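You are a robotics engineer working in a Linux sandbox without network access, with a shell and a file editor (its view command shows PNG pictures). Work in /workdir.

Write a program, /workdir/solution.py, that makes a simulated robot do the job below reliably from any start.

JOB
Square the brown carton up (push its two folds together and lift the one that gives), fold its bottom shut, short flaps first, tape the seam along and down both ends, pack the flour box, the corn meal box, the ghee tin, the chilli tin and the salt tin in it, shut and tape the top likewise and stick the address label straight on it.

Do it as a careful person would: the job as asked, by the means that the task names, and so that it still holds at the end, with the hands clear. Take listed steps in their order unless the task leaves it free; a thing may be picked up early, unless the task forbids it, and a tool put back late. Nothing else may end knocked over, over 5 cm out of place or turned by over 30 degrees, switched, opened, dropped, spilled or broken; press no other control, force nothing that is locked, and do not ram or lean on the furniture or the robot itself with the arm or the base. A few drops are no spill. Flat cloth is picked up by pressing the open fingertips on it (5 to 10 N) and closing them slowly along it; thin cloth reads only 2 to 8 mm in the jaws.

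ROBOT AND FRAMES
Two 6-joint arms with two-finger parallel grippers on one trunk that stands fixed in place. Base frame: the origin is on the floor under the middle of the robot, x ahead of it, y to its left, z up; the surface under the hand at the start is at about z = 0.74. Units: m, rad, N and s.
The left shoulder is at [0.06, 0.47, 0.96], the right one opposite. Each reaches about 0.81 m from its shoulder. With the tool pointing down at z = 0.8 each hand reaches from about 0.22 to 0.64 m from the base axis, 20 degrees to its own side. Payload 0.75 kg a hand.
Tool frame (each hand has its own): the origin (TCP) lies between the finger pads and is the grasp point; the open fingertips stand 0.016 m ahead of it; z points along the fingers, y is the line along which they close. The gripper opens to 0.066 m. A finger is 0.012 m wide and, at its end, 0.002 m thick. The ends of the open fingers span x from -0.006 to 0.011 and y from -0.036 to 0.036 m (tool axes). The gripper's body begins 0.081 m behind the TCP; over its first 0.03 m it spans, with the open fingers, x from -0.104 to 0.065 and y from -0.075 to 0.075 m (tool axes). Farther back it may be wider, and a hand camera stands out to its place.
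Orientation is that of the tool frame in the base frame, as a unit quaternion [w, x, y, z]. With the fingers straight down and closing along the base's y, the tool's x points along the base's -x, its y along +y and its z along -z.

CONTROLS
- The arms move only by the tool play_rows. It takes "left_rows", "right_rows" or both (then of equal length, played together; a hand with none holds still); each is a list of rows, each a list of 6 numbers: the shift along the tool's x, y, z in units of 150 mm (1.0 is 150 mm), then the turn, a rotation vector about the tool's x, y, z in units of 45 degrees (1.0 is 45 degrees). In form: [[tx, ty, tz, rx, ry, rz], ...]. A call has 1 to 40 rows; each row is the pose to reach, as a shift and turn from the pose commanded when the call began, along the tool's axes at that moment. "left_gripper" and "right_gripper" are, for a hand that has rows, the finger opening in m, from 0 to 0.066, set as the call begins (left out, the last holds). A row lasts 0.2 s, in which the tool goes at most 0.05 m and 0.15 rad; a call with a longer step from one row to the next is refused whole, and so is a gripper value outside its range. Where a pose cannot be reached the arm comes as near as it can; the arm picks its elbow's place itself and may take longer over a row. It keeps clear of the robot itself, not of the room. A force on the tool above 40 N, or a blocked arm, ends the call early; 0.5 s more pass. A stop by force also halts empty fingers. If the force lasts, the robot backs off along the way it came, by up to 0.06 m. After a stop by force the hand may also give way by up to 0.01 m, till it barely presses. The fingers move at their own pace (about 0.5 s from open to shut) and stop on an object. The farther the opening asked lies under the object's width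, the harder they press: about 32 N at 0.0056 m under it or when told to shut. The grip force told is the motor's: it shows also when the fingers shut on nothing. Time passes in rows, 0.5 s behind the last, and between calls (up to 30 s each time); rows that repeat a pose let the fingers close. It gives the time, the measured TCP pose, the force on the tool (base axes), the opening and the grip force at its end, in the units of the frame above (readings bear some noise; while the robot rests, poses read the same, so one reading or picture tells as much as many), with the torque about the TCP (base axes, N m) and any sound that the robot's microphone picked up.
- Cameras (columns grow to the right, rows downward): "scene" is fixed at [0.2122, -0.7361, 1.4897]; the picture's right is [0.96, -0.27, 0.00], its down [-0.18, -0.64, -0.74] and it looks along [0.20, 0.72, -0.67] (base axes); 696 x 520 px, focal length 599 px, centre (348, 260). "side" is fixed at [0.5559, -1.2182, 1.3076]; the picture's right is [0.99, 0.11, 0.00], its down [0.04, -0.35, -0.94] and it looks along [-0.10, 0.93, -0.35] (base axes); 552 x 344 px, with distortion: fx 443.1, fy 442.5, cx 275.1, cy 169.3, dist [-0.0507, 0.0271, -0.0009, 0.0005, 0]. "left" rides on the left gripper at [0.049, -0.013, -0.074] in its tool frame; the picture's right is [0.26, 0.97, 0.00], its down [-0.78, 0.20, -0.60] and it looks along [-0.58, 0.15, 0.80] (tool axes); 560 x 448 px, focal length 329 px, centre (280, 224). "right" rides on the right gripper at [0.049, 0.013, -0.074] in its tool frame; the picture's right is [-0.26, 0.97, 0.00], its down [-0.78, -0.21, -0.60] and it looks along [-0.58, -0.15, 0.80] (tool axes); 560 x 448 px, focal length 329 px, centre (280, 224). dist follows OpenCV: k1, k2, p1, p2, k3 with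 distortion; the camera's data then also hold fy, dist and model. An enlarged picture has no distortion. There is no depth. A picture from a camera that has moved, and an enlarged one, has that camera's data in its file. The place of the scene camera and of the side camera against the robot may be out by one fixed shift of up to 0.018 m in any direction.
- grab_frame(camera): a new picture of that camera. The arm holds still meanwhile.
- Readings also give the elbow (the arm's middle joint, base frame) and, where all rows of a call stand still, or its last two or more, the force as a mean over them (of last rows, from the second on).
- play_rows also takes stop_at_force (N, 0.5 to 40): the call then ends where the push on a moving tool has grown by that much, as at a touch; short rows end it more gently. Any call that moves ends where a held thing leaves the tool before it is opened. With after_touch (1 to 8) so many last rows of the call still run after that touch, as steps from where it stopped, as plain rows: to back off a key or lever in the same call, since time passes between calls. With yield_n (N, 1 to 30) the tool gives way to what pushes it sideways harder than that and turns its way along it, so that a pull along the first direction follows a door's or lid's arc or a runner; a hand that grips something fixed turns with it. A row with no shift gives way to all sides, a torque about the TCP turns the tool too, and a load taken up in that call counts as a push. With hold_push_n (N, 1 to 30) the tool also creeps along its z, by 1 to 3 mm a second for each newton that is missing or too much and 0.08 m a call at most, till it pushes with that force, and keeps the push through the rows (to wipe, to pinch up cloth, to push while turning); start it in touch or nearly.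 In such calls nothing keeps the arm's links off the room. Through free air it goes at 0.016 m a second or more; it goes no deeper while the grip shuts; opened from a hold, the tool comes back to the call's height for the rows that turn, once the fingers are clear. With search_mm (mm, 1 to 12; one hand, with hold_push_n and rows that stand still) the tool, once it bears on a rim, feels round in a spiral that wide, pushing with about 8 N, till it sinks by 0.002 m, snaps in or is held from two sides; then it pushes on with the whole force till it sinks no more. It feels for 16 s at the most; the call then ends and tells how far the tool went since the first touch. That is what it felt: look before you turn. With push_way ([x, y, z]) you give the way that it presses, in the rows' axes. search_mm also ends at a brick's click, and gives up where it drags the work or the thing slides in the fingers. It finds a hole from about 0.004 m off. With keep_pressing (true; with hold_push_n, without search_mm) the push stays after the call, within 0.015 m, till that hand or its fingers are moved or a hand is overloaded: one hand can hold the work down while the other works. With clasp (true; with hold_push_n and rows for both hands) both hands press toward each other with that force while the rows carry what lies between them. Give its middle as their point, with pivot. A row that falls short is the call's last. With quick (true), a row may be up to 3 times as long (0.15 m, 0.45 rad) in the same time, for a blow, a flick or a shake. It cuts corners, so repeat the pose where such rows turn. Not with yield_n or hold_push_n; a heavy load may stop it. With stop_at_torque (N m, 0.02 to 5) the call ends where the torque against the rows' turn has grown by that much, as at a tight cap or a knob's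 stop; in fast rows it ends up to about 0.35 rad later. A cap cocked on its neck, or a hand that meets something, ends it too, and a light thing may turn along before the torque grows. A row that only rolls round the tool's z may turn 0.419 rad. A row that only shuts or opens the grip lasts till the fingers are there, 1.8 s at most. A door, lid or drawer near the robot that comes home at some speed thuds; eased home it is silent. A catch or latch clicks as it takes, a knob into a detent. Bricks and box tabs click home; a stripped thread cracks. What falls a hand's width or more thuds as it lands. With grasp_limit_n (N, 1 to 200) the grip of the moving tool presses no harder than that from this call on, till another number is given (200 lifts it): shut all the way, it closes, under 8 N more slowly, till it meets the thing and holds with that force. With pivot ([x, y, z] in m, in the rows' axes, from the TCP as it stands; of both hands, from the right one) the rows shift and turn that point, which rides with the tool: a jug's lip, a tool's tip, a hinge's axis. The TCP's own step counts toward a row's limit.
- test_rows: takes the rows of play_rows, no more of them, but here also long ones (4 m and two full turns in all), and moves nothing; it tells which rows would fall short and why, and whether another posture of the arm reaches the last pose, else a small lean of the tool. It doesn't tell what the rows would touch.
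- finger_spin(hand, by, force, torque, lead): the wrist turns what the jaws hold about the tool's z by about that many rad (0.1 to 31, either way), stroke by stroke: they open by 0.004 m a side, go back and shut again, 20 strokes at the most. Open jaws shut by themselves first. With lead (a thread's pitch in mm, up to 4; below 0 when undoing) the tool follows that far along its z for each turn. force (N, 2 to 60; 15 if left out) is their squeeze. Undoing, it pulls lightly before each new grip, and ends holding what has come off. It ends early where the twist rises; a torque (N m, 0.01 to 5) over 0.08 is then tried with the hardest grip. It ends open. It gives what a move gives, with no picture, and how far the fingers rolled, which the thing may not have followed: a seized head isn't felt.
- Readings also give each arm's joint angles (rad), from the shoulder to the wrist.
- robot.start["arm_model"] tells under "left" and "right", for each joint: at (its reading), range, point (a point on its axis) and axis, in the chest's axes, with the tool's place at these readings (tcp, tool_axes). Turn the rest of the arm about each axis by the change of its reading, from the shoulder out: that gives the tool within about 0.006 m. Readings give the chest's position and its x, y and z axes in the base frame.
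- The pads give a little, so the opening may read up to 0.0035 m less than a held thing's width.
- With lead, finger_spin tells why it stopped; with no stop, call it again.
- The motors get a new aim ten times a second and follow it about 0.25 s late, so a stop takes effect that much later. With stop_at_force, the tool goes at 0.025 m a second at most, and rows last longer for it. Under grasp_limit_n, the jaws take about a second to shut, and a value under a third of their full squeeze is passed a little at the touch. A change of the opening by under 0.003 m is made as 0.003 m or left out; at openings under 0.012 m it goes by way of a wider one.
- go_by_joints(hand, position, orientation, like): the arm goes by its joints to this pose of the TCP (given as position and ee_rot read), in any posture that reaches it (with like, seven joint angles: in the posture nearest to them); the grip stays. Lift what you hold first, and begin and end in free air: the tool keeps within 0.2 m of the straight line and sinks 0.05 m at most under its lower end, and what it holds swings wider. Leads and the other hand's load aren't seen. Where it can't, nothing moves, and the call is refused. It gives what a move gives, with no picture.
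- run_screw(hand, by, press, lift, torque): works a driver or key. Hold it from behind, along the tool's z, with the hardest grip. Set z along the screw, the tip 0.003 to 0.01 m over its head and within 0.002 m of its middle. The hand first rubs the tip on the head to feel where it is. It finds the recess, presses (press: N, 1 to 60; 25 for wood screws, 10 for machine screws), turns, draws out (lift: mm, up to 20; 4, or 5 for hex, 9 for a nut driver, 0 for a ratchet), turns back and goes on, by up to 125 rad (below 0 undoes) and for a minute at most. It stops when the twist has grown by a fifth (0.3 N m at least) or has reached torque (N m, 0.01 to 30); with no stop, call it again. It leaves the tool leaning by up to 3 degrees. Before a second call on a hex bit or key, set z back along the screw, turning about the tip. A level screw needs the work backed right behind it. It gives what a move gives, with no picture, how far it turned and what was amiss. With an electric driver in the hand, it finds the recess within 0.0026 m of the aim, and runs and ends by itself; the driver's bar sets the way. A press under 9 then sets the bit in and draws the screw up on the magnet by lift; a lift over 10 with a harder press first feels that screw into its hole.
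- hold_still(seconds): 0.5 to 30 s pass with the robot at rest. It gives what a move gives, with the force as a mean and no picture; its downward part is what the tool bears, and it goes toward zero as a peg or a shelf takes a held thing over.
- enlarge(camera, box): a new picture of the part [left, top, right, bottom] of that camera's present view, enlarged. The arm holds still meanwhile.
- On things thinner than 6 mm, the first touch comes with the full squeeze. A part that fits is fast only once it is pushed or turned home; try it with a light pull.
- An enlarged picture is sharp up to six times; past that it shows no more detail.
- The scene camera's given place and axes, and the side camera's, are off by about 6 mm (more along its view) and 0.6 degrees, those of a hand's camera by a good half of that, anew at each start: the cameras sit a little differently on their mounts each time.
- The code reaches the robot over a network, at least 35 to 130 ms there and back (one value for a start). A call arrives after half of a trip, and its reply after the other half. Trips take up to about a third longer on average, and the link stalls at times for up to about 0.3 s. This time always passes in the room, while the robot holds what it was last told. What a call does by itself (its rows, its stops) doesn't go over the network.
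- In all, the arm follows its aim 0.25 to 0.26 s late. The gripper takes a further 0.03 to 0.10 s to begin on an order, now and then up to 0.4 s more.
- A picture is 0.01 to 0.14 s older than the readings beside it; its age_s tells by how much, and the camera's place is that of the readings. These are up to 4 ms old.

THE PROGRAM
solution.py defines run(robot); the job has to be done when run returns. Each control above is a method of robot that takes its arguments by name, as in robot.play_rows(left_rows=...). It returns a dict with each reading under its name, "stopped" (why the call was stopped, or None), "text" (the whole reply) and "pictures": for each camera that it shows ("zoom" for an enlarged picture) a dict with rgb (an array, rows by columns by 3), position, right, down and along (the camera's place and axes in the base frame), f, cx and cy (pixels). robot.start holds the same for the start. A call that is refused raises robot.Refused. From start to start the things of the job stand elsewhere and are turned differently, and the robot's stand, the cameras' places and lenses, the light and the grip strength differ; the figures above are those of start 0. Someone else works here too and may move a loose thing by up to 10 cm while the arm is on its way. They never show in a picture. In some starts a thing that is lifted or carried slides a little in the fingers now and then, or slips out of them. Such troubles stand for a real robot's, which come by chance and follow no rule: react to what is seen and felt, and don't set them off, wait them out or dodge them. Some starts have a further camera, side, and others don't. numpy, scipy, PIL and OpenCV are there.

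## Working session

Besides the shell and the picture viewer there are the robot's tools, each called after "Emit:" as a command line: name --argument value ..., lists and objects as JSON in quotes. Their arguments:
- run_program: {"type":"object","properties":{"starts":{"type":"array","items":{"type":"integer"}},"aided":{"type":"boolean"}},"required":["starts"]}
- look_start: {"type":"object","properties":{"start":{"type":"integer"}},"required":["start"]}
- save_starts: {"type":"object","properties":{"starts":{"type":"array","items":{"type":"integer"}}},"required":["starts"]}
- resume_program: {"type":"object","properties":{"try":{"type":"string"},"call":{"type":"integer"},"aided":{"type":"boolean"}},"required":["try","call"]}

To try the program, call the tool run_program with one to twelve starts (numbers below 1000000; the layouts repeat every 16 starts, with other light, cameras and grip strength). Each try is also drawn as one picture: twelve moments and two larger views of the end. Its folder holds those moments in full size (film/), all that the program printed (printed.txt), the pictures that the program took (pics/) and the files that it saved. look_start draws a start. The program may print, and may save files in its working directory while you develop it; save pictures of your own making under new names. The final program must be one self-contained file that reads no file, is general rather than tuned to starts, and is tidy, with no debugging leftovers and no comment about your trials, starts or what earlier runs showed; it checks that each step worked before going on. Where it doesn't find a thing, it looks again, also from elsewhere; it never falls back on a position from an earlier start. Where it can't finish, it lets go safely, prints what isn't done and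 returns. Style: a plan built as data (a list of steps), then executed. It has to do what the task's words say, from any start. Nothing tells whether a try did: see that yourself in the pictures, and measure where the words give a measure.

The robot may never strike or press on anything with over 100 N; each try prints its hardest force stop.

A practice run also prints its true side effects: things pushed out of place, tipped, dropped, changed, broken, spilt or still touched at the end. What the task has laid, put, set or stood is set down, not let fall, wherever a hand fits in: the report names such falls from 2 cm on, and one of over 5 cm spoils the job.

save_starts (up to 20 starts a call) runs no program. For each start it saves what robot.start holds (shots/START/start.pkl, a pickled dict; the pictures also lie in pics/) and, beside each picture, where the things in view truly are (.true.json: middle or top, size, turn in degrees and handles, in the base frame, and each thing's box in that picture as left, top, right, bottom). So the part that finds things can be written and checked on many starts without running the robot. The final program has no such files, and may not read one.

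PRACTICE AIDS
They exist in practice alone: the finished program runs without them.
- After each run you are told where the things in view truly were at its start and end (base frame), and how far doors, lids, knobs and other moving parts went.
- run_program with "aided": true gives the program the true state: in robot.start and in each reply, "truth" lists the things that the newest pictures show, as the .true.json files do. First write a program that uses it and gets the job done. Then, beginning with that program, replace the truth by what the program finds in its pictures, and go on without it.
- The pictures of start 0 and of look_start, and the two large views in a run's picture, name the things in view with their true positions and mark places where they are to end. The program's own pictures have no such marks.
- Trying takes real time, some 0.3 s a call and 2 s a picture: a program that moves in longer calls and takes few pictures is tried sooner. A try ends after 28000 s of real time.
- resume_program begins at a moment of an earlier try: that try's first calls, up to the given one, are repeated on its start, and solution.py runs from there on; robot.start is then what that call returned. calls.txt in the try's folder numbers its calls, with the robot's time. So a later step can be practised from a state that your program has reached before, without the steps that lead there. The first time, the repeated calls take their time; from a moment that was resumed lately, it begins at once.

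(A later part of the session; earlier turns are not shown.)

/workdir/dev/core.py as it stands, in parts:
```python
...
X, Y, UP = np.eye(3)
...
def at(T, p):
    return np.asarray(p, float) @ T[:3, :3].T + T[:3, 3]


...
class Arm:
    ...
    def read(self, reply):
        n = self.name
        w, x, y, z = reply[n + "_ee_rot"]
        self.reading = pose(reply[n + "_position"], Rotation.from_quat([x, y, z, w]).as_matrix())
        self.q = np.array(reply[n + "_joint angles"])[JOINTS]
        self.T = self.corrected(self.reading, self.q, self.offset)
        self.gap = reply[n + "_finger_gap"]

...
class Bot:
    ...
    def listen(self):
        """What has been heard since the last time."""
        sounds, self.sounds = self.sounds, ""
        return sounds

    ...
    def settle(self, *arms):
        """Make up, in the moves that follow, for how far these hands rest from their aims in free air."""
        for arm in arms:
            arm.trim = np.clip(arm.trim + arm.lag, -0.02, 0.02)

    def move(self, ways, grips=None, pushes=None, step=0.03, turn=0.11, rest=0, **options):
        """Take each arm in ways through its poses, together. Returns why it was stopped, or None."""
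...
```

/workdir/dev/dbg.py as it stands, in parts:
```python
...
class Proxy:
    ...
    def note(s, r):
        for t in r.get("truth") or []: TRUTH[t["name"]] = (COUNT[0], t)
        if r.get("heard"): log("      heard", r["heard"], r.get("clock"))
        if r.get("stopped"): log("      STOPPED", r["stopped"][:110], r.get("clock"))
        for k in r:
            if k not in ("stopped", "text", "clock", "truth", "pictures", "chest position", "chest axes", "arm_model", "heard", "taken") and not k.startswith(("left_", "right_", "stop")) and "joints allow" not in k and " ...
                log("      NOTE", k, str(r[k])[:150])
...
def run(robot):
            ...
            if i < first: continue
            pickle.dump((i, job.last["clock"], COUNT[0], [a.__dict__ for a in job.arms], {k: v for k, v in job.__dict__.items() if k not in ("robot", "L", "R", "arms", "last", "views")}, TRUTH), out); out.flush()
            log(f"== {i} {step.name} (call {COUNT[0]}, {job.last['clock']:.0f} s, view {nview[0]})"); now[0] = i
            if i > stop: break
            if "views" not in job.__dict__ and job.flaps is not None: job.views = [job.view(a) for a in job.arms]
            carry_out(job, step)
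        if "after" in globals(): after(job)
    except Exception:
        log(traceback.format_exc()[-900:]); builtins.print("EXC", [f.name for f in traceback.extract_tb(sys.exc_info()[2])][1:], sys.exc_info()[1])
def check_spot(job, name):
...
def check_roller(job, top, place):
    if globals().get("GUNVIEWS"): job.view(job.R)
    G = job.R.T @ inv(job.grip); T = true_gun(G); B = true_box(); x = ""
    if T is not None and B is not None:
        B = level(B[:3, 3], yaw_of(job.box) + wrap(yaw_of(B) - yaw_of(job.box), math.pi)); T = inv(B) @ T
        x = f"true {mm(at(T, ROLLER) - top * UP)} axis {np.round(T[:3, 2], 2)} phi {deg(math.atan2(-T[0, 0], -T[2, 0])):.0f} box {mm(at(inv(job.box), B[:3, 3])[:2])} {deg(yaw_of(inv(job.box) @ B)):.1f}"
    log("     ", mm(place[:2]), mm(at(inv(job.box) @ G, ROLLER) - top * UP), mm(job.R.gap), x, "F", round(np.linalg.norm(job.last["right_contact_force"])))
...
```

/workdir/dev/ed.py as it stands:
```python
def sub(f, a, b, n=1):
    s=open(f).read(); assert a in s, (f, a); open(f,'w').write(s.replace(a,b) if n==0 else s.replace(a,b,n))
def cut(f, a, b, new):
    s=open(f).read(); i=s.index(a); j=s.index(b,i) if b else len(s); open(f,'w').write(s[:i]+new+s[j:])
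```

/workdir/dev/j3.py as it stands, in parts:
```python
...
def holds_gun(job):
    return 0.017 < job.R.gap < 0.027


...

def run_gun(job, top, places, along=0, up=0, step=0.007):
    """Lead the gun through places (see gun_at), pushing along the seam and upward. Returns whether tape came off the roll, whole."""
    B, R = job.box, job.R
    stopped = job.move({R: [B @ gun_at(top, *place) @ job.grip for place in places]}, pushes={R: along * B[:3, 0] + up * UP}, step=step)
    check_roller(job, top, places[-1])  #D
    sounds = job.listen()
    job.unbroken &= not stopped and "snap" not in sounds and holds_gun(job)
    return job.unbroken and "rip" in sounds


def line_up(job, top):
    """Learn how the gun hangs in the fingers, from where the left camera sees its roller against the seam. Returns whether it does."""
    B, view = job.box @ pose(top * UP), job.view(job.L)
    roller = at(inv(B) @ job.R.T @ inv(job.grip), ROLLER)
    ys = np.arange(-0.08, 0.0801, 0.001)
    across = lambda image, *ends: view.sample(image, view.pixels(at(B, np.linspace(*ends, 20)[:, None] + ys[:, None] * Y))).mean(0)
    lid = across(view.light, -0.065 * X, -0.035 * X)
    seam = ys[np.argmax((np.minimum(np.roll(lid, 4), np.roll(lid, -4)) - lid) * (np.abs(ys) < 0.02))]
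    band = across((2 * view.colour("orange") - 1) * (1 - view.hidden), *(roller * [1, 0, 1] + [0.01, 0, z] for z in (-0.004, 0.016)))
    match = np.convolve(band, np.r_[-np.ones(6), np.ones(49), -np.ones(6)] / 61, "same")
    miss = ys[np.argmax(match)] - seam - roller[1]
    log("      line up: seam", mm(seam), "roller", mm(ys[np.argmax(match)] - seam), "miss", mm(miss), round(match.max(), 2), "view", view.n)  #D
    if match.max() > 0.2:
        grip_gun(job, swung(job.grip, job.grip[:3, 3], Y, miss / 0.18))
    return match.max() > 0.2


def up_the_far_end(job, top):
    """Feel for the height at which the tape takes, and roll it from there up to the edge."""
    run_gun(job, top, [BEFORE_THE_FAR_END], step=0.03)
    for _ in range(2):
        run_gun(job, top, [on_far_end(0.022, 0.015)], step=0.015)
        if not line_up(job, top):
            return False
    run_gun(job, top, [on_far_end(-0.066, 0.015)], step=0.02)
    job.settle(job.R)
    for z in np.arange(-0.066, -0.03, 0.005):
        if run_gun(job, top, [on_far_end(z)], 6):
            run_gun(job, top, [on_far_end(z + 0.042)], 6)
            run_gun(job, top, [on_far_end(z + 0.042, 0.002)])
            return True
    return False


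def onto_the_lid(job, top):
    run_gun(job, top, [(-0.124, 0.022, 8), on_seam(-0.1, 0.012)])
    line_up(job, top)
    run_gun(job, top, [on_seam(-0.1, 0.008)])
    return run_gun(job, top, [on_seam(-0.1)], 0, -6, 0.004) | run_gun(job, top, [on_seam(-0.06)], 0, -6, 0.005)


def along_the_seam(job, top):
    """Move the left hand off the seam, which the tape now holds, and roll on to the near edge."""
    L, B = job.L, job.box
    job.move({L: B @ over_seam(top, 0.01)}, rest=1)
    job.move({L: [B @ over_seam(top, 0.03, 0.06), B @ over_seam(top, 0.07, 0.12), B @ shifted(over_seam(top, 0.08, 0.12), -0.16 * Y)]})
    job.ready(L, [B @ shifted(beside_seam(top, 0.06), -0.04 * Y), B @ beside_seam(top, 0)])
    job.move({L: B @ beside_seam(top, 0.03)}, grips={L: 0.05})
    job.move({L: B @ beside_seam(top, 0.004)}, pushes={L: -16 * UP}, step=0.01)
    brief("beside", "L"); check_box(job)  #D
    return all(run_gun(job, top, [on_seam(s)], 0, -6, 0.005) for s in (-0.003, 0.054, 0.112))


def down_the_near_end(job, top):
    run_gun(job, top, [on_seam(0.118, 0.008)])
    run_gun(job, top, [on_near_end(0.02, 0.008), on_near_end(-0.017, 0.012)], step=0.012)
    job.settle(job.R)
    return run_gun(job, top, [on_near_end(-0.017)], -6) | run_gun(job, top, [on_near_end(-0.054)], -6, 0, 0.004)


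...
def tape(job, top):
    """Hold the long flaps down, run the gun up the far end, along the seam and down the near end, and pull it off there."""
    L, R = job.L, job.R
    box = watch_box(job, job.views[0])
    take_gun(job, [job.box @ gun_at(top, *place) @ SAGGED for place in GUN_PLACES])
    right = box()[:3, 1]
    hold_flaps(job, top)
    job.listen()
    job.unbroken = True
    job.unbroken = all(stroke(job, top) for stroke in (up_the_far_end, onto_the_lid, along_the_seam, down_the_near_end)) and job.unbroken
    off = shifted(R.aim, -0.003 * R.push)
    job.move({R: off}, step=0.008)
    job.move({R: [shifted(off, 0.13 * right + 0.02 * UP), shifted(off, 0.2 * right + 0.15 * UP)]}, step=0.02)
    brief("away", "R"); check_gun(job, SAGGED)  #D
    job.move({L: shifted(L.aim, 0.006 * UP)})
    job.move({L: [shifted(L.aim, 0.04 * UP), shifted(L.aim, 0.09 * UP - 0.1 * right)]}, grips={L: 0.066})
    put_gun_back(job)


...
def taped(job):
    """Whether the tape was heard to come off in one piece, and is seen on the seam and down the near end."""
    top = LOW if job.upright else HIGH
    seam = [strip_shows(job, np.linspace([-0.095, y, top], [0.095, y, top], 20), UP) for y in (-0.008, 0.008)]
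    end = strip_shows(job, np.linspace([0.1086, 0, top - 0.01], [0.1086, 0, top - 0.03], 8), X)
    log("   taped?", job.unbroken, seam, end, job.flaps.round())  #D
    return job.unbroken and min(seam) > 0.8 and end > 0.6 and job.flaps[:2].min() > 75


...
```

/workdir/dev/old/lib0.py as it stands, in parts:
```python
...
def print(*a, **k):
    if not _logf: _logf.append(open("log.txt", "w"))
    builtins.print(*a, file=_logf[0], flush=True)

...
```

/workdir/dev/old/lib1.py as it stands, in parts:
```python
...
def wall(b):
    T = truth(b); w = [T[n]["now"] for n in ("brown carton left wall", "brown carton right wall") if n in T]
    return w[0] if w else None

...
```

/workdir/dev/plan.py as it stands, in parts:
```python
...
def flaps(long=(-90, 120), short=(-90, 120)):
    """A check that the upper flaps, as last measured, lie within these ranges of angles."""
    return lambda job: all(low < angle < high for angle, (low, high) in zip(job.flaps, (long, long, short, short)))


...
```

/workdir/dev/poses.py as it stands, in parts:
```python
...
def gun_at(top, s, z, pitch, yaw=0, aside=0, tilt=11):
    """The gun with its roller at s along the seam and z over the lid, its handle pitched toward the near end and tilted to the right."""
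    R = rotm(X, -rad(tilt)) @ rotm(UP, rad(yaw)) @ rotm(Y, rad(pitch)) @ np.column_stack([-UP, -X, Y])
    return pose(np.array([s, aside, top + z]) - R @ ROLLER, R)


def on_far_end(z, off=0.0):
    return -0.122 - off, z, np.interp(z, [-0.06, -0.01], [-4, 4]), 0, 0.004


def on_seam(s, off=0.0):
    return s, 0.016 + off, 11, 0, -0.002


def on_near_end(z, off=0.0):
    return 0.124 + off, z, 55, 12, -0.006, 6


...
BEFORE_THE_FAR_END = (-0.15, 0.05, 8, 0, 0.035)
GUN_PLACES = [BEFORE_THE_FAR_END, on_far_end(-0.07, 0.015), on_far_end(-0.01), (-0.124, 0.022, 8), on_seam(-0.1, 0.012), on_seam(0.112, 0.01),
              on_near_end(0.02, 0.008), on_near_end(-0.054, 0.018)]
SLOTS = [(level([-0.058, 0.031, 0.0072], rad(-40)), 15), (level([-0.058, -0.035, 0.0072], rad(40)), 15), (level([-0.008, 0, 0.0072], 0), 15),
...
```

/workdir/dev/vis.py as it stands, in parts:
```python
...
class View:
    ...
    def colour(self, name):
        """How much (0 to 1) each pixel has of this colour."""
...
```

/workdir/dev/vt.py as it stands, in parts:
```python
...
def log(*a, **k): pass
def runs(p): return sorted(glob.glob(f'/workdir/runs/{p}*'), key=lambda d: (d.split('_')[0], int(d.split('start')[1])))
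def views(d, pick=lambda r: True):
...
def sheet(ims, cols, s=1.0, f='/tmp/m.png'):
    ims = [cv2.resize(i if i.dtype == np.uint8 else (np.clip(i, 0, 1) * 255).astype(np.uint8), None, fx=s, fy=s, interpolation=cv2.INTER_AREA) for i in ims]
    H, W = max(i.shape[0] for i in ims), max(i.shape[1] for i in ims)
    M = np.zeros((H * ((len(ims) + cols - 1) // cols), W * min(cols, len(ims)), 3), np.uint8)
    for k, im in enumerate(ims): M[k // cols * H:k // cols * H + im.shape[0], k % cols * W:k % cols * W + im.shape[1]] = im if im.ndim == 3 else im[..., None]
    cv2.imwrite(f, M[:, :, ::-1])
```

```bash
cd /workdir/dev; sed -i 's/log("   taped?", job.unbroken, seam, end, job.flaps.round())/log("   taped?", job.unbroken, np.round(seam, 2), end, job.flaps.round())/' j3.py; for k in 1 9 15; do echo "--- $k"; ./sec 106_start$k 7 105 | awk '/pressed/{p=1} /away/{if(p)exit} p' | grep -v "Bb=" | cut -c1-100 | head -26; done; echo "--- 0 top";  ./sec 106_start0 13 105 | awk '/pressed/{p=1} /away/{if(p)exit} p' | grep -v "Bt=" | tail -14
```

```text
--- 1
 box off by [-5,4] -0.8
 [-150,50] [-152,32,52] 22 true [-153,30,52] axis [ 0.01 0.98 -0.21] phi 9 box [-6,2] 0.8 F 8
 [-137,22] [-134,3,21] 22 true [-138,-1,22] axis [ 0.01 0.98 -0.21] phi 5 box [-6,2] 0.8 F 18
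 line up: seam 1 roller 1 miss -2 0.59 view 35
 [-137,22] [-135,3,20] 22 true [-136,1,21] axis [ 0.02 0.98 -0.19] phi 5 box [-6,3] 0.7 F 19
 line up: seam 1 roller 3 miss 0 0.57 view 36
 [-137,-66] [-140,4,-67] 22 true [-143,1,-68] axis [ 0.01 0.98 -0.19] phi -3 box [-6,3] 0.7 F 1
 [-122,-66] [-103,-1,-66] 23 true [-122,0,-72] axis [-0.01 0.98 -0.18] phi 0 box [-6,3] 0.7 F 24
 [-122,-61] [-100,1,-63] 23 true [-123,0,-69] axis [-0. 0.98 -0.18] phi 1 box [-6,3] 0.7 F 14
 [-122,-56] [-101,1,-57] 23 true [-122,1,-63] axis [ 0.01 0.98 -0.17] phi 1 box [-6,3] 0.7 F 15
 [-122,-51] [-100,0,-52] 23 true [-122,0,-57] axis [-0. 0.98 -0.18] phi 2 box [-6,3] 0.7 F 15
 [-122,-46] [-100,-1,-46] 23 true [-123,-1,-52] axis [-0.02 0.98 -0.18] phi 3 box [-6,3] 0.7 F 14
 heard rip 383.9
 [-122,-41] [-100,-2,-41] 23 true [-122,-1,-46] axis [-0. 0.98 -0.18] phi 4 box [-6,3] 0.7 F 15
 heard rip 386.0
 [-122,1] [-98,-1,2] 23 true [-122,0,-1] axis [ 0. 0.98 -0.18] phi 9 box [-6,3] 0.7 F 13
 [-124,1] [-121,3,3] 22 true [-128,4,0] axis [ 0. 0.98 -0.18] phi 6 box [-6,3] 0.7 F 10
 [-100,28] [-94,-2,24] 22 true [-100,-2,22] axis [ 0.02 0.98 -0.17] phi 13 box [-6,3] 0.7 F 19
 line up: seam 1 roller 0 miss 2 0.61 view 37
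 [-100,24] [-96,0,19] 22 true [-102,-1,17] axis [ 0.02 0.98 -0.18] phi 13 box [-6,3] 0.7 F 21
 heard rip 392.3
 [-100,16] [-109,6,9] 22 true [-113,5,7] axis [-0.02 0.99 -0.16] phi 14 box [-6,3] 0.7 F 2
 heard rip 394.7
 [-60,16] [-89,9,10] 22 true [-108,16,10] axis [-0.04 0.99 -0.11] phi 20 box [-6,2] 0.7 F 17
 box off by [7,-6] 0.0
 [-3,16] [-7,1,16] 22 true [-46,13,15] axis [-0.05 0.99 -0.12] phi 19 box [10,-2] -0.0 F 12
--- 9
 box off by [10,5] -0.4
 [-150,50] [-147,35,55] 22 true [-154,28,48] axis [ 0. 0.98 -0.19] phi 10 box [7,9] 0.4 F 10
 [-137,22] [-135,2,30] 22 true [-140,-3,23] axis [-0.01 0.98 -0.2 ] phi 5 box [7,9] 0.4 F 22
 line up: seam 4 roller -1 miss -3 0.62 view 41
 [-137,22] [-135,2,30] 22 true [-141,1,22] axis [ 0. 0.98 -0.18] phi 6 box [7,9] 0.6 F 24
 line up: seam 4 roller 2 miss 0 0.55 view 42
 [-137,-66] [-140,3,-56] 22 true [-144,2,-65] axis [-0.01 0.98 -0.18] phi -2 box [7,9] 0.6 F 2
 [-122,-66] [-104,-5,-67] 22 true [-122,-7,-78] axis [ 0.02 0.99 -0.17] phi -0 box [7,9] 0.6 F 26
 [-122,-61] [-104,-4,-64] 22 true [-123,-4,-76] axis [-0.02 0.99 -0.16] phi 0 box [7,9] 0.6 F 14
 [-122,-56] [-104,-5,-59] 22 true [-122,-5,-70] axis [-0.02 0.99 -0.16] phi 0 box [7,9] 0.6 F 16
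 [-122,-51] [-104,-7,-50] 22 true [-122,-8,-62] axis [-0. 0.98 -0.17] phi 1 box [7,9] 0.6 F 25
 [-122,-46] [-104,-5,-48] 22 true [-122,-8,-59] axis [-0.01 0.98 -0.18] phi 2 box [7,9] 0.6 F 27
 [-122,-41] [-104,-4,-45] 22 true [-122,-4,-56] axis [-0.04 0.99 -0.17] phi 3 box [7,9] 0.6 F 27
 heard rip 471.4
 [-122,-36] [-103,-4,-40] 22 true [-122,-4,-51] axis [-0.03 0.99 -0.17] phi 4 box [7,9] 0.6 F 26
 heard rip 473.4
 [-122,6] [-103,-3,0] 22 true [-123,-3,-9] axis [-0.03 0.99 -0.16] phi 8 box [7,9] 0.6 F 14
 [-124,6] [-126,1,4] 22 true [-134,2,-6] axis [ 0. 0.99 -0.16] phi 7 box [7,9] 0.6 F 13
 [-100,28] [-99,-5,22] 22 true [-107,-5,14] axis [ 0.01 0.99 -0.16] phi 13 box [7,9] 0.6 F 24
 line up: seam 3 roller -2 miss 3 0.59 view 43
 [-100,24] [-103,-3,19] 22 true [-110,-4,11] axis [-0.02 0.99 -0.16] phi 13 box [7,9] 0.6 F 22
 [-100,16] [-115,6,3] 22 true [-122,4,-5] axis [-0.03 0.99 -0.15] phi 15 box [7,9] 0.6 F 4
 [-60,16] [-102,13,-3] 22 true [-124,10,-9] axis [-0.03 0.99 -0.13] phi 22 box [7,9] 0.6 F 24
 heard rip 483.6
 heard snap 487.2
--- 15
 box off by [-1,-2] -0.0
 [-150,50] [-149,35,50] 22 true [-150,32,49] axis [-0.02 0.98 -0.19] phi 8 box [0,-2] 0.0 F 19
 [-137,22] [-134,2,21] 22 true [-135,-2,19] axis [ 0.02 0.98 -0.21] phi 4 box [0,-2] 0.0 F 20
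 line up: seam 0 roller 1 miss -1 0.59 view 46
 [-137,22] [-135,3,21] 22 true [-137,1,20] axis [ 0.01 0.98 -0.19] phi 5 box [0,-2] 0.2 F 23
 line up: seam 0 roller 3 miss 0 0.59 view 47
 [-137,-66] [-138,7,-66] 22 true [-138,6,-68] axis [ 0. 0.98 -0.19] phi -4 box [0,-2] 0.2 F 3
 [-122,-66] [-101,-4,-67] 23 true [-123,-4,-74] axis [-0.01 0.98 -0.18] phi 1 box [0,-2] 0.2 F 25
 [-122,-61] [-101,-3,-64] 23 true [-122,-3,-71] axis [-0.01 0.98 -0.18] phi 1 box [0,-2] 0.2 F 14
 [-122,-56] [-100,-6,-56] 23 true [-124,-4,-64] axis [-0. 0.98 -0.18] phi 1 box [0,-2] 0.2 F 14
 [-122,-51] [-101,-5,-52] 23 true [-122,-3,-59] axis [-0.01 0.98 -0.18] phi 1 box [0,-2] 0.2 F 17
 [-122,-46] [-100,-6,-46] 23 true [-124,-5,-53] axis [-0.03 0.98 -0.18] phi 3 box [0,-2] 0.2 F 25
 [-122,-41] [-101,-4,-45] 23 true [-124,-2,-52] axis [-0.03 0.99 -0.17] phi 4 box [0,-2] 0.2 F 20
 heard rip 463.8
 [-122,-36] [-100,-6,-38] 23 true [-124,-5,-45] axis [-0. 0.98 -0.18] phi 5 box [0,-2] 0.2 F 21
 heard rip, rip 465.7
 [-122,6] [-97,-7,6] 23 true [-119,-4,2] axis [-0.03 0.98 -0.18] phi 8 box [0,-2] 0.2 F 11
 [-124,6] [-126,-1,10] 22 true [-135,11,4] axis [-0.02 0.99 -0.14] phi 7 box [0,-2] 0.2 F 5
 [-100,28] [-96,-6,23] 22 true [-102,6,19] axis [-0.01 0.99 -0.11] phi 12 box [0,-2] 0.2 F 22
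 line up: seam 0 roller 8 miss 14 0.59 view 48
 [-100,24] [-101,-4,18] 22 true [-108,-8,15] axis [-0. 0.98 -0.19] phi 13 box [0,-2] 0.2 F 22
 [-100,16] [-114,4,4] 22 true [-121,0,1] axis [-0.02 0.98 -0.18] phi 15 box [0,-2] 0.2 F 2
 heard rip 474.5
 [-60,16] [-99,9,2] 22 true [-120,4,2] axis [-0.06 0.98 -0.16] phi 22 box [0,-2] 0.2 F 20
 box off by [54,-34] -0.7
 heard rip 487.4
--- 0 top
 [-137,-66] [-137,6,-67] 22 true [-136,6,-64] axis [-0.01 0.99 -0.15] phi -4 box [6,1] -0.4 F 1
 heard rip 1167.4
 [-122,-66] [-107,2,-69] 23 true [-122,1,-70] axis [-0.01 0.99 -0.16] phi 0 box [6,1] -0.4 F 22
 heard rip, snap, rip 1169.6
 [-122,-24] [-103,-1,-28] 23 true [-122,-1,-29] axis [-0.02 0.99 -0.16] phi 7 box [6,1] -0.4 F 15
 [-124,-24] [-125,4,-28] 22 true [-124,6,-28] axis [ 0. 0.99 -0.14] phi 2 box [6,1] -0.4 F 10
 [-100,28] [-100,-3,23] 22 true [-98,-1,22] axis [ 0.01 0.99 -0.14] phi 11 box [6,1] -0.4 F 20
 line up: seam 4 roller -2 miss 1 0.5 view 99
 [-100,24] [-100,-2,20] 22 true [-100,-3,21] axis [ 0.02 0.99 -0.16] phi 12 box [6,1] -0.4 F 18
 heard rip 1176.4
 [-100,16] [-100,-4,14] 22 true [-97,-1,14] axis [ 0. 0.99 -0.14] phi 11 box [6,1] -0.4 F 8
 heard rip 1178.9
 [-60,16] [-66,0,14] 22 true [-64,3,14] axis [ 0.01 0.99 -0.14] phi 12 box [6,1] -0.4 F 13
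 heard snap 1183.9
```

```bash
cd /workdir/dev; for k in 1 4 5 11 13; do echo "--- $k"; ./sec 106_start$k 7 100 | grep -E "^ \[(54|112|136|124)," | cut -c1-62; done; for k in 5 11 14; do echo "--- $k";  ./sec 106_start$k 7 100 | grep -E "^ \[-(100,16|60,16)" | cut -c1-62; done; for k in 5 14; do ./sec 106_start$k 7 110 | grep -E "gun|STOP|shut|Trou"| head -24; echo; done
```

```text
--- 1
 [54,16] [49,1,13] 22 true [44,-6,16] axis [-0.02 0.97 -0.26] 
 [112,16] [107,-3,13] 22 true [102,-10,16] axis [-0.02 0.97 -0
 [136,-17] [135,-10,-14] 22 true [135,-17,-9] axis [-0.27 0.95
 [124,-17] [107,-6,-13] 24 true [125,-13,-27] axis [-0.19 0.96
 [124,-54] [107,-7,-50] 23 true [123,-12,-64] axis [-0.17 0.96
--- 4
 [54,16] [53,0,12] 22 true [51,0,15] axis [ 0.03 0.99 -0.16] p
 [112,16] [117,3,4] 22 true [115,4,7] axis [ 0.01 0.99 -0.13] 
 [136,-17] [138,-8,-15] 22 true [137,-7,-9] axis [-0.16 0.98 -
 [124,-17] [111,-7,-14] 23 true [122,-8,-21] axis [-0.14 0.98 
 [124,-54] [106,-7,-47] 23 true [122,-7,-59] axis [-0.11 0.99 
--- 5
 [54,16] [49,-2,21] 22 true [49,-1,15] axis [-0. 0.99 -0.16] p
 [112,16] [118,1,11] 22 true [119,2,4] axis [-0.02 0.99 -0.14]
 [136,-17] [137,-8,-13] 22 true [136,-7,-18] axis [-0.19 0.98 
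 [124,-17] [107,-9,-15] 23 true [123,-5,-37] axis [-0.1 0.98 -
 [124,-54] [107,-10,-48] 23 true [122,-3,-71] axis [-0.07 0.98
--- 11
 [54,16] [49,-2,16] 22 true [48,-2,15] axis [-0.02 0.98 -0.21]
 [112,16] [118,2,6] 22 true [117,3,5] axis [ 0.01 0.98 -0.19] 
 [136,-17] [137,-8,-17] 22 true [140,-8,-17] axis [-0.24 0.96 
 [124,-17] [113,-8,-13] 22 true [123,-6,-21] axis [-0.2 0.97 -
 [124,-54] [112,-9,-48] 22 true [122,-8,-56] axis [-0.2 0.97 -
--- 13
 [54,16] [44,0,21] 22 true [43,-1,15] axis [ 0.03 0.99 -0.16] 
 [112,16] [116,-2,13] 22 true [117,-4,6] axis [ 0.04 0.99 -0.1
 [136,-17] [137,-8,-17] 22 true [135,-10,-21] axis [-0.17 0.98
 [124,-17] [106,-7,-14] 23 true [122,1,-38] axis [-0.01 0.99 -
 [124,-54] [105,-8,-48] 23 true [120,5,-72] axis [ 0.01 0.99 -
--- 5
 [-100,16] [-119,6,2] 22 true [-122,1,-2] axis [-0. 0.99 -0.15
 [-60,16] [-103,14,-4] 23 true [-121,7,-7] axis [-0.01 0.99 -0
 [-100,16] [-108,-3,16] 22 true [-109,-8,12] axis [-0.02 0.98 
 [-60,16] [-98,6,15] 22 true [-106,-1,12] axis [-0.07 0.98 -0.
 [-100,16] [-101,-5,20] 22 true [-101,-6,15] axis [ 0.01 0.99 
 [-60,16] [-67,-1,20] 22 true [-65,-4,15] axis [-0.03 0.99 -0.
--- 11
 [-100,16] [-117,9,6] 22 true [-121,7,1] axis [-0.01 0.99 -0.1
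 [-60,16] [-103,16,3] 23 true [-119,12,0] axis [-0. 0.99 -0.12
 [-100,16] [-99,-5,16] 22 true [-100,-6,15] axis [-0.01 0.98 -
 [-60,16] [-64,0,16] 22 true [-65,-2,15] axis [ 0. 0.98 -0.21]
--- 14
 [-100,16] [-118,8,4] 22 true [-121,5,-6] axis [ 0.02 0.99 -0.
 [-60,16] [-103,17,-4] 23 true [-122,15,-13] axis [ 0.03 0.99 
 [-100,16] [-107,5,7] 22 true [-120,2,5] axis [-0.01 0.98 -0.1
 [-60,16] [-99,12,3] 22 true [-120,11,2] axis [-0.05 0.99 -0.1
 spot tape gun [491,-250] off [7,1] 0.6
 track tape gun [1,0] -0.2 0.92 132 view 39
 shut R lag=[-3,-2,-1] g=21.9
 gun in hand: handle off [-8,-1,-1] roller off [-8,-2,-4] turn [-0.1 0.8 -0.3] gap 22
 STOPPED stopped in row 10 (right hand): the held thing left the tool; the commanded pose is now the measured 
 spot tape gun [456,-295] off [6,1] 0.7
 track tape gun [1,0] -0.0 0.91 142 view 41
 shut R lag=[-7,-2,-1] g=24.8
 gun in hand: handle off [-10,1,-1] roller off [-10,-2,-6] turn [-0.5 1.7 -0.9] gap 25
 STOPPED stopped in row 3 (right hand): the held thing left the tool; the commanded pose is now the measured o
 spot tape gun [460,-301] off [7,1] 0.7
 track tape gun [1,0] -0.1 0.92 143 view 43
 STOPPED stopped in row 3 (right hand): the held thing left the tool; the commanded pose is now the measured o
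 shut R lag=[0,0,0] g=22.1
 gun in hand: handle off [-8,0,-1] roller off [-8,0,-6] turn [-0.8 1.8 -0. ] gap 22
 gun in hand: handle off [-3,1,-4] roller off [-3,2,-7] turn [-0.4 0.7 0.3] gap 22
 gun in hand: handle off [6,-6,-2] roller off [6,-2,-3] turn [0.4 0.5 1.1] gap 22
 gun down R lag=[-1,-1,-4] g=21.7
 gun in hand: handle off [-2,0,-4] roller off [-2,-1,-7] turn [-0.2 1.1 -0.3] gap 22
 spot tape gun [492,-250] off [1,0] 0.4
 spot tape gun [497,-248] off [6,2] 0.7
 track tape gun [1,-1] -0.3 0.91 132 view 51
 shut R lag=[-5,-2,-2] g=21.9
 gun in hand: handle off [-10,0,-1] roller off [-10,0,-4] turn [-0.2 0.9 -0.2] gap 22

 spot tape gun [531,-164] off [-3,-8] -0.7
 track tape gun [0,1] -0.1 0.9 145 view 43
 shut R lag=[-3,-1,-1] g=22.0
 gun in hand: handle off [4,8,-1] roller off [4,9,-1] turn [-0.3 0.2 0.4] gap 22
 gun in hand: handle off [7,9,1] roller off [7,12,-2] turn [0.4 0.7 1. ] gap 22
 gun in hand: handle off [15,-1,-12] roller off [16,1,-20] turn [0.1 2.3 0.6] gap 22
 gun down R lag=[-2,-4,-8] g=21.7
 gun in hand: handle off [16,8,-9] roller off [17,10,-13] turn [-0.5 1.3 0.9] gap 22
 spot tape gun [531,-163] off [-15,-15] -0.8
 spot tape gun [544,-156] off [-2,-8] -0.4
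 track tape gun [1,0] -0.1 0.95 134 view 51
 shut R lag=[-7,-1,-2] g=22.0
 gun in hand: handle off [0,8,-2] roller off [0,10,-3] turn [-0.1 0.6 0.7] gap 22
 gun in hand: handle off [5,10,-1] roller off [5,12,-7] turn [-0.6 1.9 0.8] gap 22
 gun in hand: handle off [5,0,-10] roller off [5,0,-9] turn [-0.4 -0.4 0.1] gap 22
 gun down R lag=[-4,1,-4] g=21.7
 gun in hand: handle off [5,8,-4] roller off [5,10,-6] turn [-0.1 0.6 0.7] gap 22
 spot tape gun [531,-163] off [-7,-10] 0.2
 spot tape gun [535,-161] off [-3,-8] -0.1
 track tape gun [0,0] 0.0 0.92 149 view 59
 shut R lag=[-4,1,-2] g=22.0
 gun in hand: handle off [2,8,-2] roller off [2,11,-4] turn [-0.1 0.6 1. ] gap 22
 STOPPED stopped in row 11 (right hand): the held thing left the tool; the commanded pose is now the measured 
 spot tape gun [494,-236] off [-4,-6] 0.2
```

```bash
cd /workdir/dev; python3 - <<'E'
exec(open('ed.py').read())
cut('j3.py', 'def run_gun(', 'def line_up(', '''class Snag(Trouble):
    """The tape gun did not run as it should."""


def run_gun(job, top, places, along=0, up=0, step=0.007):
    """Lead the gun through places (see gun_at), pushing along the seam and upward. Returns what was heard."""
    B, R = job.box, job.R
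    stopped = job.move({R: [B @ gun_at(top, *place) @ job.grip for place in places]}, pushes={R: along * B[:3, 0] + up * UP}, step=step)
    check_roller(job, top, places[-1])  #D
    behind = (at(R.aim, R.contact) - at(R.T, R.contact)) @ B[:3, 0]
    if stopped or not holds_gun(job) or up and behind > 0.022:
        raise Snag
    return job.listen()


def unrolled(sounds):
    return "rip" in sounds and "snap" not in sounds


''')
cut('j3.py', '''    job.settle(job.R)
    for z in np.arange(-0.066''', 'def along_the_seam(', '''    job.settle(job.R)
    z, took = -0.071, None
    while z < (-0.03 if took is None else min(took + 0.036, 0.002)):
        z += 0.005
        sounds = run_gun(job, top, [on_far_end(z)], 6)
        if "snap" in sounds or "rip" in sounds and took is None:
            took = z
    run_gun(job, top, [on_far_end(z, 0.002)])
    return took is not None and took < -0.03


def onto_the_lid(job, top):
    """Lift the roller over the far edge and roll it on till the tape holds the flaps."""
    run_gun(job, top, [(-0.124, 0.026, 8), on_seam(-0.086, 0.016)])
    line_up(job, top)
    return unrolled(run_gun(job, top, [on_seam(-0.086, 0.01)]) + run_gun(job, top, [on_seam(-0.086)], 0, -6, 0.004)
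                    + run_gun(job, top, [on_seam(-0.06)], 0, -6, 0.005))


''')
sub('j3.py', 'return all(run_gun(job, top, [on_seam(s)], 0, -6, 0.005) for s in (-0.003, 0.054, 0.112))', 'return all(unrolled(run_gun(job, top, [on_seam(s)], 0, -6, 0.005)) for s in (-0.004, 0.052, 0.108))')
sub('j3.py', '''    run_gun(job, top, [on_seam(0.118, 0.008)])
''', '''    """Lift the roller over the near edge and roll it down the wall."""
    run_gun(job, top, [on_seam(0.116, 0.008)])
''')
sub('j3.py', 'return run_gun(job, top, [on_near_end(-0.017)], -6) | run_gun(job, top, [on_near_end(-0.054)], -6, 0, 0.004)', 'return "rip" in run_gun(job, top, [on_near_end(-0.016)], -6) + run_gun(job, top, [on_near_end(-0.046)], -6, 0, 0.004)')
sub('j3.py', 'on_near_end(-0.017, 0.012)', 'on_near_end(-0.016, 0.012)')
sub('j3.py', '''    job.unbroken = True
    job.unbroken = all(stroke(job, top) for stroke in (up_the_far_end, onto_the_lid, along_the_seam, down_the_near_end)) and job.unbroken
''', '''    job.unbroken = False
    with contextlib.suppress(Snag):
        job.unbroken = all(stroke(job, top) for stroke in (up_the_far_end, onto_the_lid, along_the_seam, down_the_near_end))
''')
sub('j3.py', 'Feel for the height at which the tape takes, and roll it from there up to the edge.', 'Listen for the height at which the tape takes, above any that comes up from below, and roll it up to the edge.')
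sub('j3.py', 'np.linspace([0.1086, 0, top - 0.01], [0.1086, 0, top - 0.03], 8)', 'np.linspace([0.1086, 0, top - 0.009], [0.1086, 0, top - 0.044], 12)')
sub('j3.py', 'min(seam) > 0.8 and end > 0.6', 'min(seam) > 0.88 and end > 0.7')
sub('poses.py', 'on_seam(-0.1, 0.012), on_seam(0.112, 0.01)', 'on_seam(-0.086, 0.016), on_seam(0.116, 0.008)')
sub('poses.py', 'on_near_end(-0.054, 0.018)', 'on_near_end(-0.046, 0.018)')
E
for k in 5 11 0; do ./sec 106_start$k 8 120 | head -16; done; ./sec 106_start1 10 110 | head -24; ./sec 106_start10 2 110 | tail -22
```

```text
== 8 turn the box over (call 394, 868 s, view 66)
 NOTE the left upper arm leant on something, up to 25 N 
 NOTE the left upper arm leant on something, up to 23 N 
 NOTE right hand out of reach, approached as far as the arm can row 5 (row 5: the arm would meet the robot's body; short
 ANCHOR left [-1,1,0]
 ANCHOR right [1,-2,-12]
 NOTE right hand out of reach, approached as far as the arm can row 1 (row 1: the arm would meet the robot's body; short
 ANCHOR left [-5,-19,1]
 ANCHOR right [11,23,-11]
 REFUSED it found no way there; nothing moved
 clasp L lag=[0,0,0] g=42.0 R lag=[0,0,0] g=41.8 Bb=90 Bt=-0 C[273,6,866] y-23 t90 Fb=90 Ft=1 L=87 Lb=90 Rb=90
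 over L lag=[-3,-2,-5] g=41.5 R lag=[1,-1,-7] g=41.3 Bb=90 Bt=1 C[337,-17,866] y-22 t90 Fb=90 Ft=0 L=87 Lb=90 Rb=90
 down L lag=[-4,-2,-4] g=41.5 R lag=[-2,-1,-7] g=42.1 Bb=90 Bt=1 C[338,-17,866] y-22 t90 Fb=90 Ft=0 L=87 Lb=90 Rb=90
 measure [384,47] [161.2] 0.29 95 views 66
 measure [384,47] [161.2] 0.3 101 views 66
 measure [384,47] [161.2] 0.3 101 views 66
== 8 turn the box over (call 286, 616 s, view 50)
 NOTE right hand out of reach, approached as far as the arm can row 1 (row 1: the arm would meet the robot's body; short
 ANCHOR left [-5,-14,0]
 ANCHOR right [6,27,-4]
 clasp L lag=[0,0,1] g=41.8 R lag=[-1,-1,1] g=41.8 Bb=90 Bt=-0 C[308,-7,866] y-27 t90 Fb=90 Ft=1 L=88 Lb=90 Rb=90
 over L lag=[-7,-5,-7] g=42.1 R lag=[-4,-1,-7] g=42.2 Bb=90 Bt=1 C[359,-25,900] y-26 t88 Fb=90 Ft=0 L=88 Lb=90 Rb=90
 down L lag=[-9,-4,-8] g=42.6 R lag=[-5,0,-7] g=42.2 Bb=90 Bt=0 C[361,-27,899] y-26 t88 Fb=90 Ft=1 Lb=90 Rb=90
 measure [360,49] [153.5] 0.02 6 views 50
 measure [625,-31] [119.3] 0.28 48 views 50
 measure [625,-31] [119.3] 0.28 48 views 50
 measure [625,-31] [119.3] 0.28 48 views 50
 measure [635,-10] [115.1] 0.21 67 views 52
 measure [649,4] [121.9] 0.25 79 views 52
 measure [649,4] [121.9] 0.25 79 views 52
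 measure [649,4] [121.9] 0.25 79 views 52
 measure [640,-5] [115.7] 0.19 65 views 54
== 8 turn the box over (call 266, 580 s, view 49)
 clasp L lag=[3,0,3] g=41.6 R lag=[0,1,-2] g=42.2 Bb=90 Bt=1 C[362,-45,866] y-26 t90 Fb=90 Ft=0 L=88 Lb=90 Rb=90
 over L lag=[2,1,0] g=41.8 R lag=[-3,4,3] g=42.2 Bb=90 Bt=1 C[386,-57,862] y149 t90 Fb=90 Ft=0 L=88 Lb=90 Rb=90
 down L lag=[-1,2,-8] g=40.7 R lag=[-3,4,-1] g=41.6 Bb=90 Bt=1 C[386,-55,850] y102 t88 Fb=90 Ft=0 L=88 Lb=90 Rb=90
 measure [420,5] [151.] 0.52 176 views 49
 measure [420,5] [151.] 0.52 177 views 49
 measure [420,5] [151.] 0.52 177 views 49
 measure [420,5] [151.] 0.52 177 views 49
 measure [420,4] [151.4] 0.61 206 views 51
 on end off by [-2,-1,0] -3.0
 Bt=1 C[382,-56,848] y62 t88 Fb=90 Ft=0 L=88 Lb=90 Lt=0
 pinch R lag=[-2,-2,-1] g=2.3 Bb=90 Bt=1 C[382,-55,848] y62 t88 Fb=90 Ft=0 L=88 Lb=90 Lt=1
 over R lag=[-1,2,0] g=2.3 Bb=90 Bt=1 C[336,-19,801] y143 t91 Fb=90 Ft=0 L=88 Lb=90 Lt=-3
 down R lag=[-1,1,-3] g=2.3 Bb=90 Bt=1 C[333,-16,793] y143 t90 Fb=90 Ft=0 L=88 Lb=90 Lt=0
 measure [384,47] [142.9 -0.6 -1.8 -0.4 0.4 -1.7] 0.86 265 views 53
 box off by [7,0] -0.1
== 10 pack the goods (call 351, 760 s, view 58)
 watch [380,38] 138.4 0.87 148
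 spot ghee tin [615,463] off [-9,5] 
 track ghee tin [-2,2] 0.0 0.46 40 view 60
 spot ghee tin [615,463] off [-9,5] 
 track ghee tin [-2,3] 0.0 0.46 40 view 62
 spot ghee tin [615,463] off [-9,5] 
 track ghee tin [-1,2] 0.0 0.46 40 view 64
 spot ghee tin [615,462] off [-9,4] 
 track ghee tin [-2,3] -0.0 0.46 40 view 66
 spot ghee tin [613,463] off [-11,5] 
 track ghee tin [0,2] 0.0 0.46 40 view 68
 spot ghee tin [615,463] off [-9,5] 
 track ghee tin [-2,2] 0.0 0.46 40 view 70
Traceback (most recent call last):
 File "solution.py", line 2158, in run
 carry_out(job, step)
 ~~~~~~~~~^^^^^^^^^^^
 File "solution.py", line 2036, in carry_out
 step.act(job)
 ~~~~~~~~^^^^^
 File "solution.py", line 1866, in pack
 transfer(job, name, lambda F: box() @ slot, lean, 0.2)
 ~~~~~~~~^^^^^^^^^^^^^^^^^^^^^^^^^^^^^^^^^^^^^^^^^^^^^^
Traceback (most recent call last):
 File "solution.py", line 2158, in run
 carry_out(job, step)
 ~~~~~~~~~^^^^^^^^^^^
 File "solution.py", line 2036, in carry_out
 step.act(job)
 ~~~~~~~~^^^^^
 File "solution.py", line 1355, in make_room
 set_aside(job, name, taken[taken[:, 2] < TABLE + 0.06], box)
 ~~~~~~~~~^^^^^^^^^^^^^^^^^^^^^^^^^^^^^^^^^^^^^^^^^^^^^^^^^^^
 File "solution.py", line 1148, in set_aside
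 transfer(job, name, goal, 0, 0.065)
 ~~~~~~~~^^^^^^^^^^^^^^^^^^^^^^^^^^^
 File "solution.py", line 1131, in transfer
 raise Trouble(f"the {name} could not be picked up and carried")
<run_path>.Trouble: the chilli tin could not be picked up and carried
```

```bash
cd /workdir/dev; sed -i 's/and not k.startswith(("left_", "right_", "stop")) and/and not k.startswith(("left_", "right_", "stop", "hardest")) and/' dbg.py; sed -i 's/log(traceback.format_exc()\[-900:\]); /log("EXC", [(f.name, f.lineno) for f in traceback.extract_tb(sys.exc_info()[2])][1:], repr(sys.exc_info()[1])); /' dbg.py; grep -v hardest ../runs/106_start10/log.txt | sed 's/  */ /g' | awk '/== 2/{p=1} p' | cut -c1-200 | sed -n 8,26p; for k in 13 15; do grep -v hardest ../runs/106_start$k/log.txt | sed 's/  */ /g' | grep -B4 -A5 "STOPPED" | cut -c1-190 | head -12; done; grep -h -E "NOTE|ANCHOR|REFUSED" ../runs/106_start*/log.txt | grep -v hardest | sed 's/[0-9]\+//g; s/  */ /g' | cut -c1-100 | sort | uniq -c | sort -rn | head
```

```text
 spot ghee tin [345,303] off [5,0] 
 track ghee tin [0,1] 0.0 1.0 80 view 24
 at ghee tin L lag=[-2,-1,0] g=66.0
 shut L lag=[-2,-1,1] g=52.9
 aside ghee tin [472,480,740] 15
 aside ghee tin [472,480,740] 15
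 down ghee tin L lag=[-2,1,0] g=52.9 C[387,111,742] y-110 t0 Fb=0 L=2 Lb=0 Lt=0 Rt=-0
 NOTE the left upper arm leant on something, up to 39 N 
 spot chilli tin [234,222] off [6,1] 
 NOTE the left upper arm leant on something, up to 40 N 
 ANCHOR left [-24,-16,-2]
 track chilli tin [0,-1] -0.0 1.0 66 view 26
 NOTE left hand out of reach, approached as far as the arm can row 4 (row 4: the arm would meet the robot's body; short by 0.014 m and 0.0 rad)
 ANCHOR left [-2,-1,-25]
 at chilli tin L lag=[0,0,1] g=65.8
 shut L lag=[0,-1,1] g=0.0
 NOTE the left upper arm leant on something, up to 14 N 
 spot chilli tin [234,221] off [6,0] 
 NOTE the left upper arm leant on something, up to 16 N 
 edge 0.6290000000000001 81.0 0.0
 spot flour box [455,366] off [0,4] 0.0
 NOTE the left upper arm leant on something, up to 18 N 
 NOTE the left upper arm leant on something, up to 21 N 
 STOPPED stopped in row 12 (left hand): the arm was blocked (upper arm on something outside); the commanded pose is now 115.9
 NOTE the left upper arm leant on something, up to 11 N 
 NOTE the left upper arm leant on something, up to 10 N 
 NOTE the left upper arm leant on something, up to 10 N 
 spot corn meal box [603,514] off [0,7] 0.4
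 spot ghee tin [463,258] off [1,3] 
 edge -0.27099999999999985 549.3461990356445 31.68256837502122
== 1 find the other things (call 39, 77 s, view 16)
 edge 0.6230000000000001 76.0 0.0
 spot flour box [611,326] off [3,-5] 0.1
 STOPPED stopped in row 7 (left hand): the arm was blocked (upper arm on something outside); the commanded pose is now 93.5
 NOTE the left upper arm leant on something, up to 28 N 
 NOTE the left upper arm leant on something, up to 18 N 
 NOTE the left upper arm leant on something, up to 19 N 
 spot corn meal box [599,466] off [7,-4] 1.3
 spot ghee tin [483,461] off [5,-5] 
     25  NOTE the left upper arm leant on something, up to N 
      6  NOTE left hand out of reach, approached as far as the arm can row (row : the arm would meet the rob
      3  NOTE right hand out of reach, approached as far as the arm can row (row : the arm would meet the ro
      3  ANCHOR left [-,-,-]
      3  ANCHOR left [,,-]
      2  REFUSED it found no way there; nothing moved
      2  ANCHOR right [,,-]
      2  ANCHOR left [-,-,]
      2  ANCHOR left [-,,-]
      1  NOTE left hand out of reach, approached as far as the arm can row (row : the arm can't take that po
```

```bash
cd /workdir/dev; cat > /tmp/a.py <<'E'
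exec(open('/workdir/dev/vt.py').read())
V = views('106_start1', lambda r: r['n'] in (59, 60)) 
W = views('106_start0', lambda r: r['n'] in (49, 50))
U = views('106_start10', lambda r: r['step'] == 2)
print([v.n for v in U])
sheet([V[1].rgb, V[1].colour('green'), W[0].rgb, W[1].rgb, U[-1].rgb, cv2.imread(sorted(glob.glob('/workdir/runs/106_start10/film/*'))[-3])[:, :, ::-1].copy()[:448, :560]], 3, 0.8)
E
sed -i "s/def runs(p): return sorted(glob.glob(f'\/workdir\/runs\/{p}\*')/def runs(p): return sorted(glob.glob(f'\/workdir\/runs\/{p}' + '*' * ('start' not in p))/" vt.py; python3 /tmp/a.py
```

```text
[23, 24, 25, 26, 27, 28, 29, 30, 31, 32, 33, 34, 35, 36]
```

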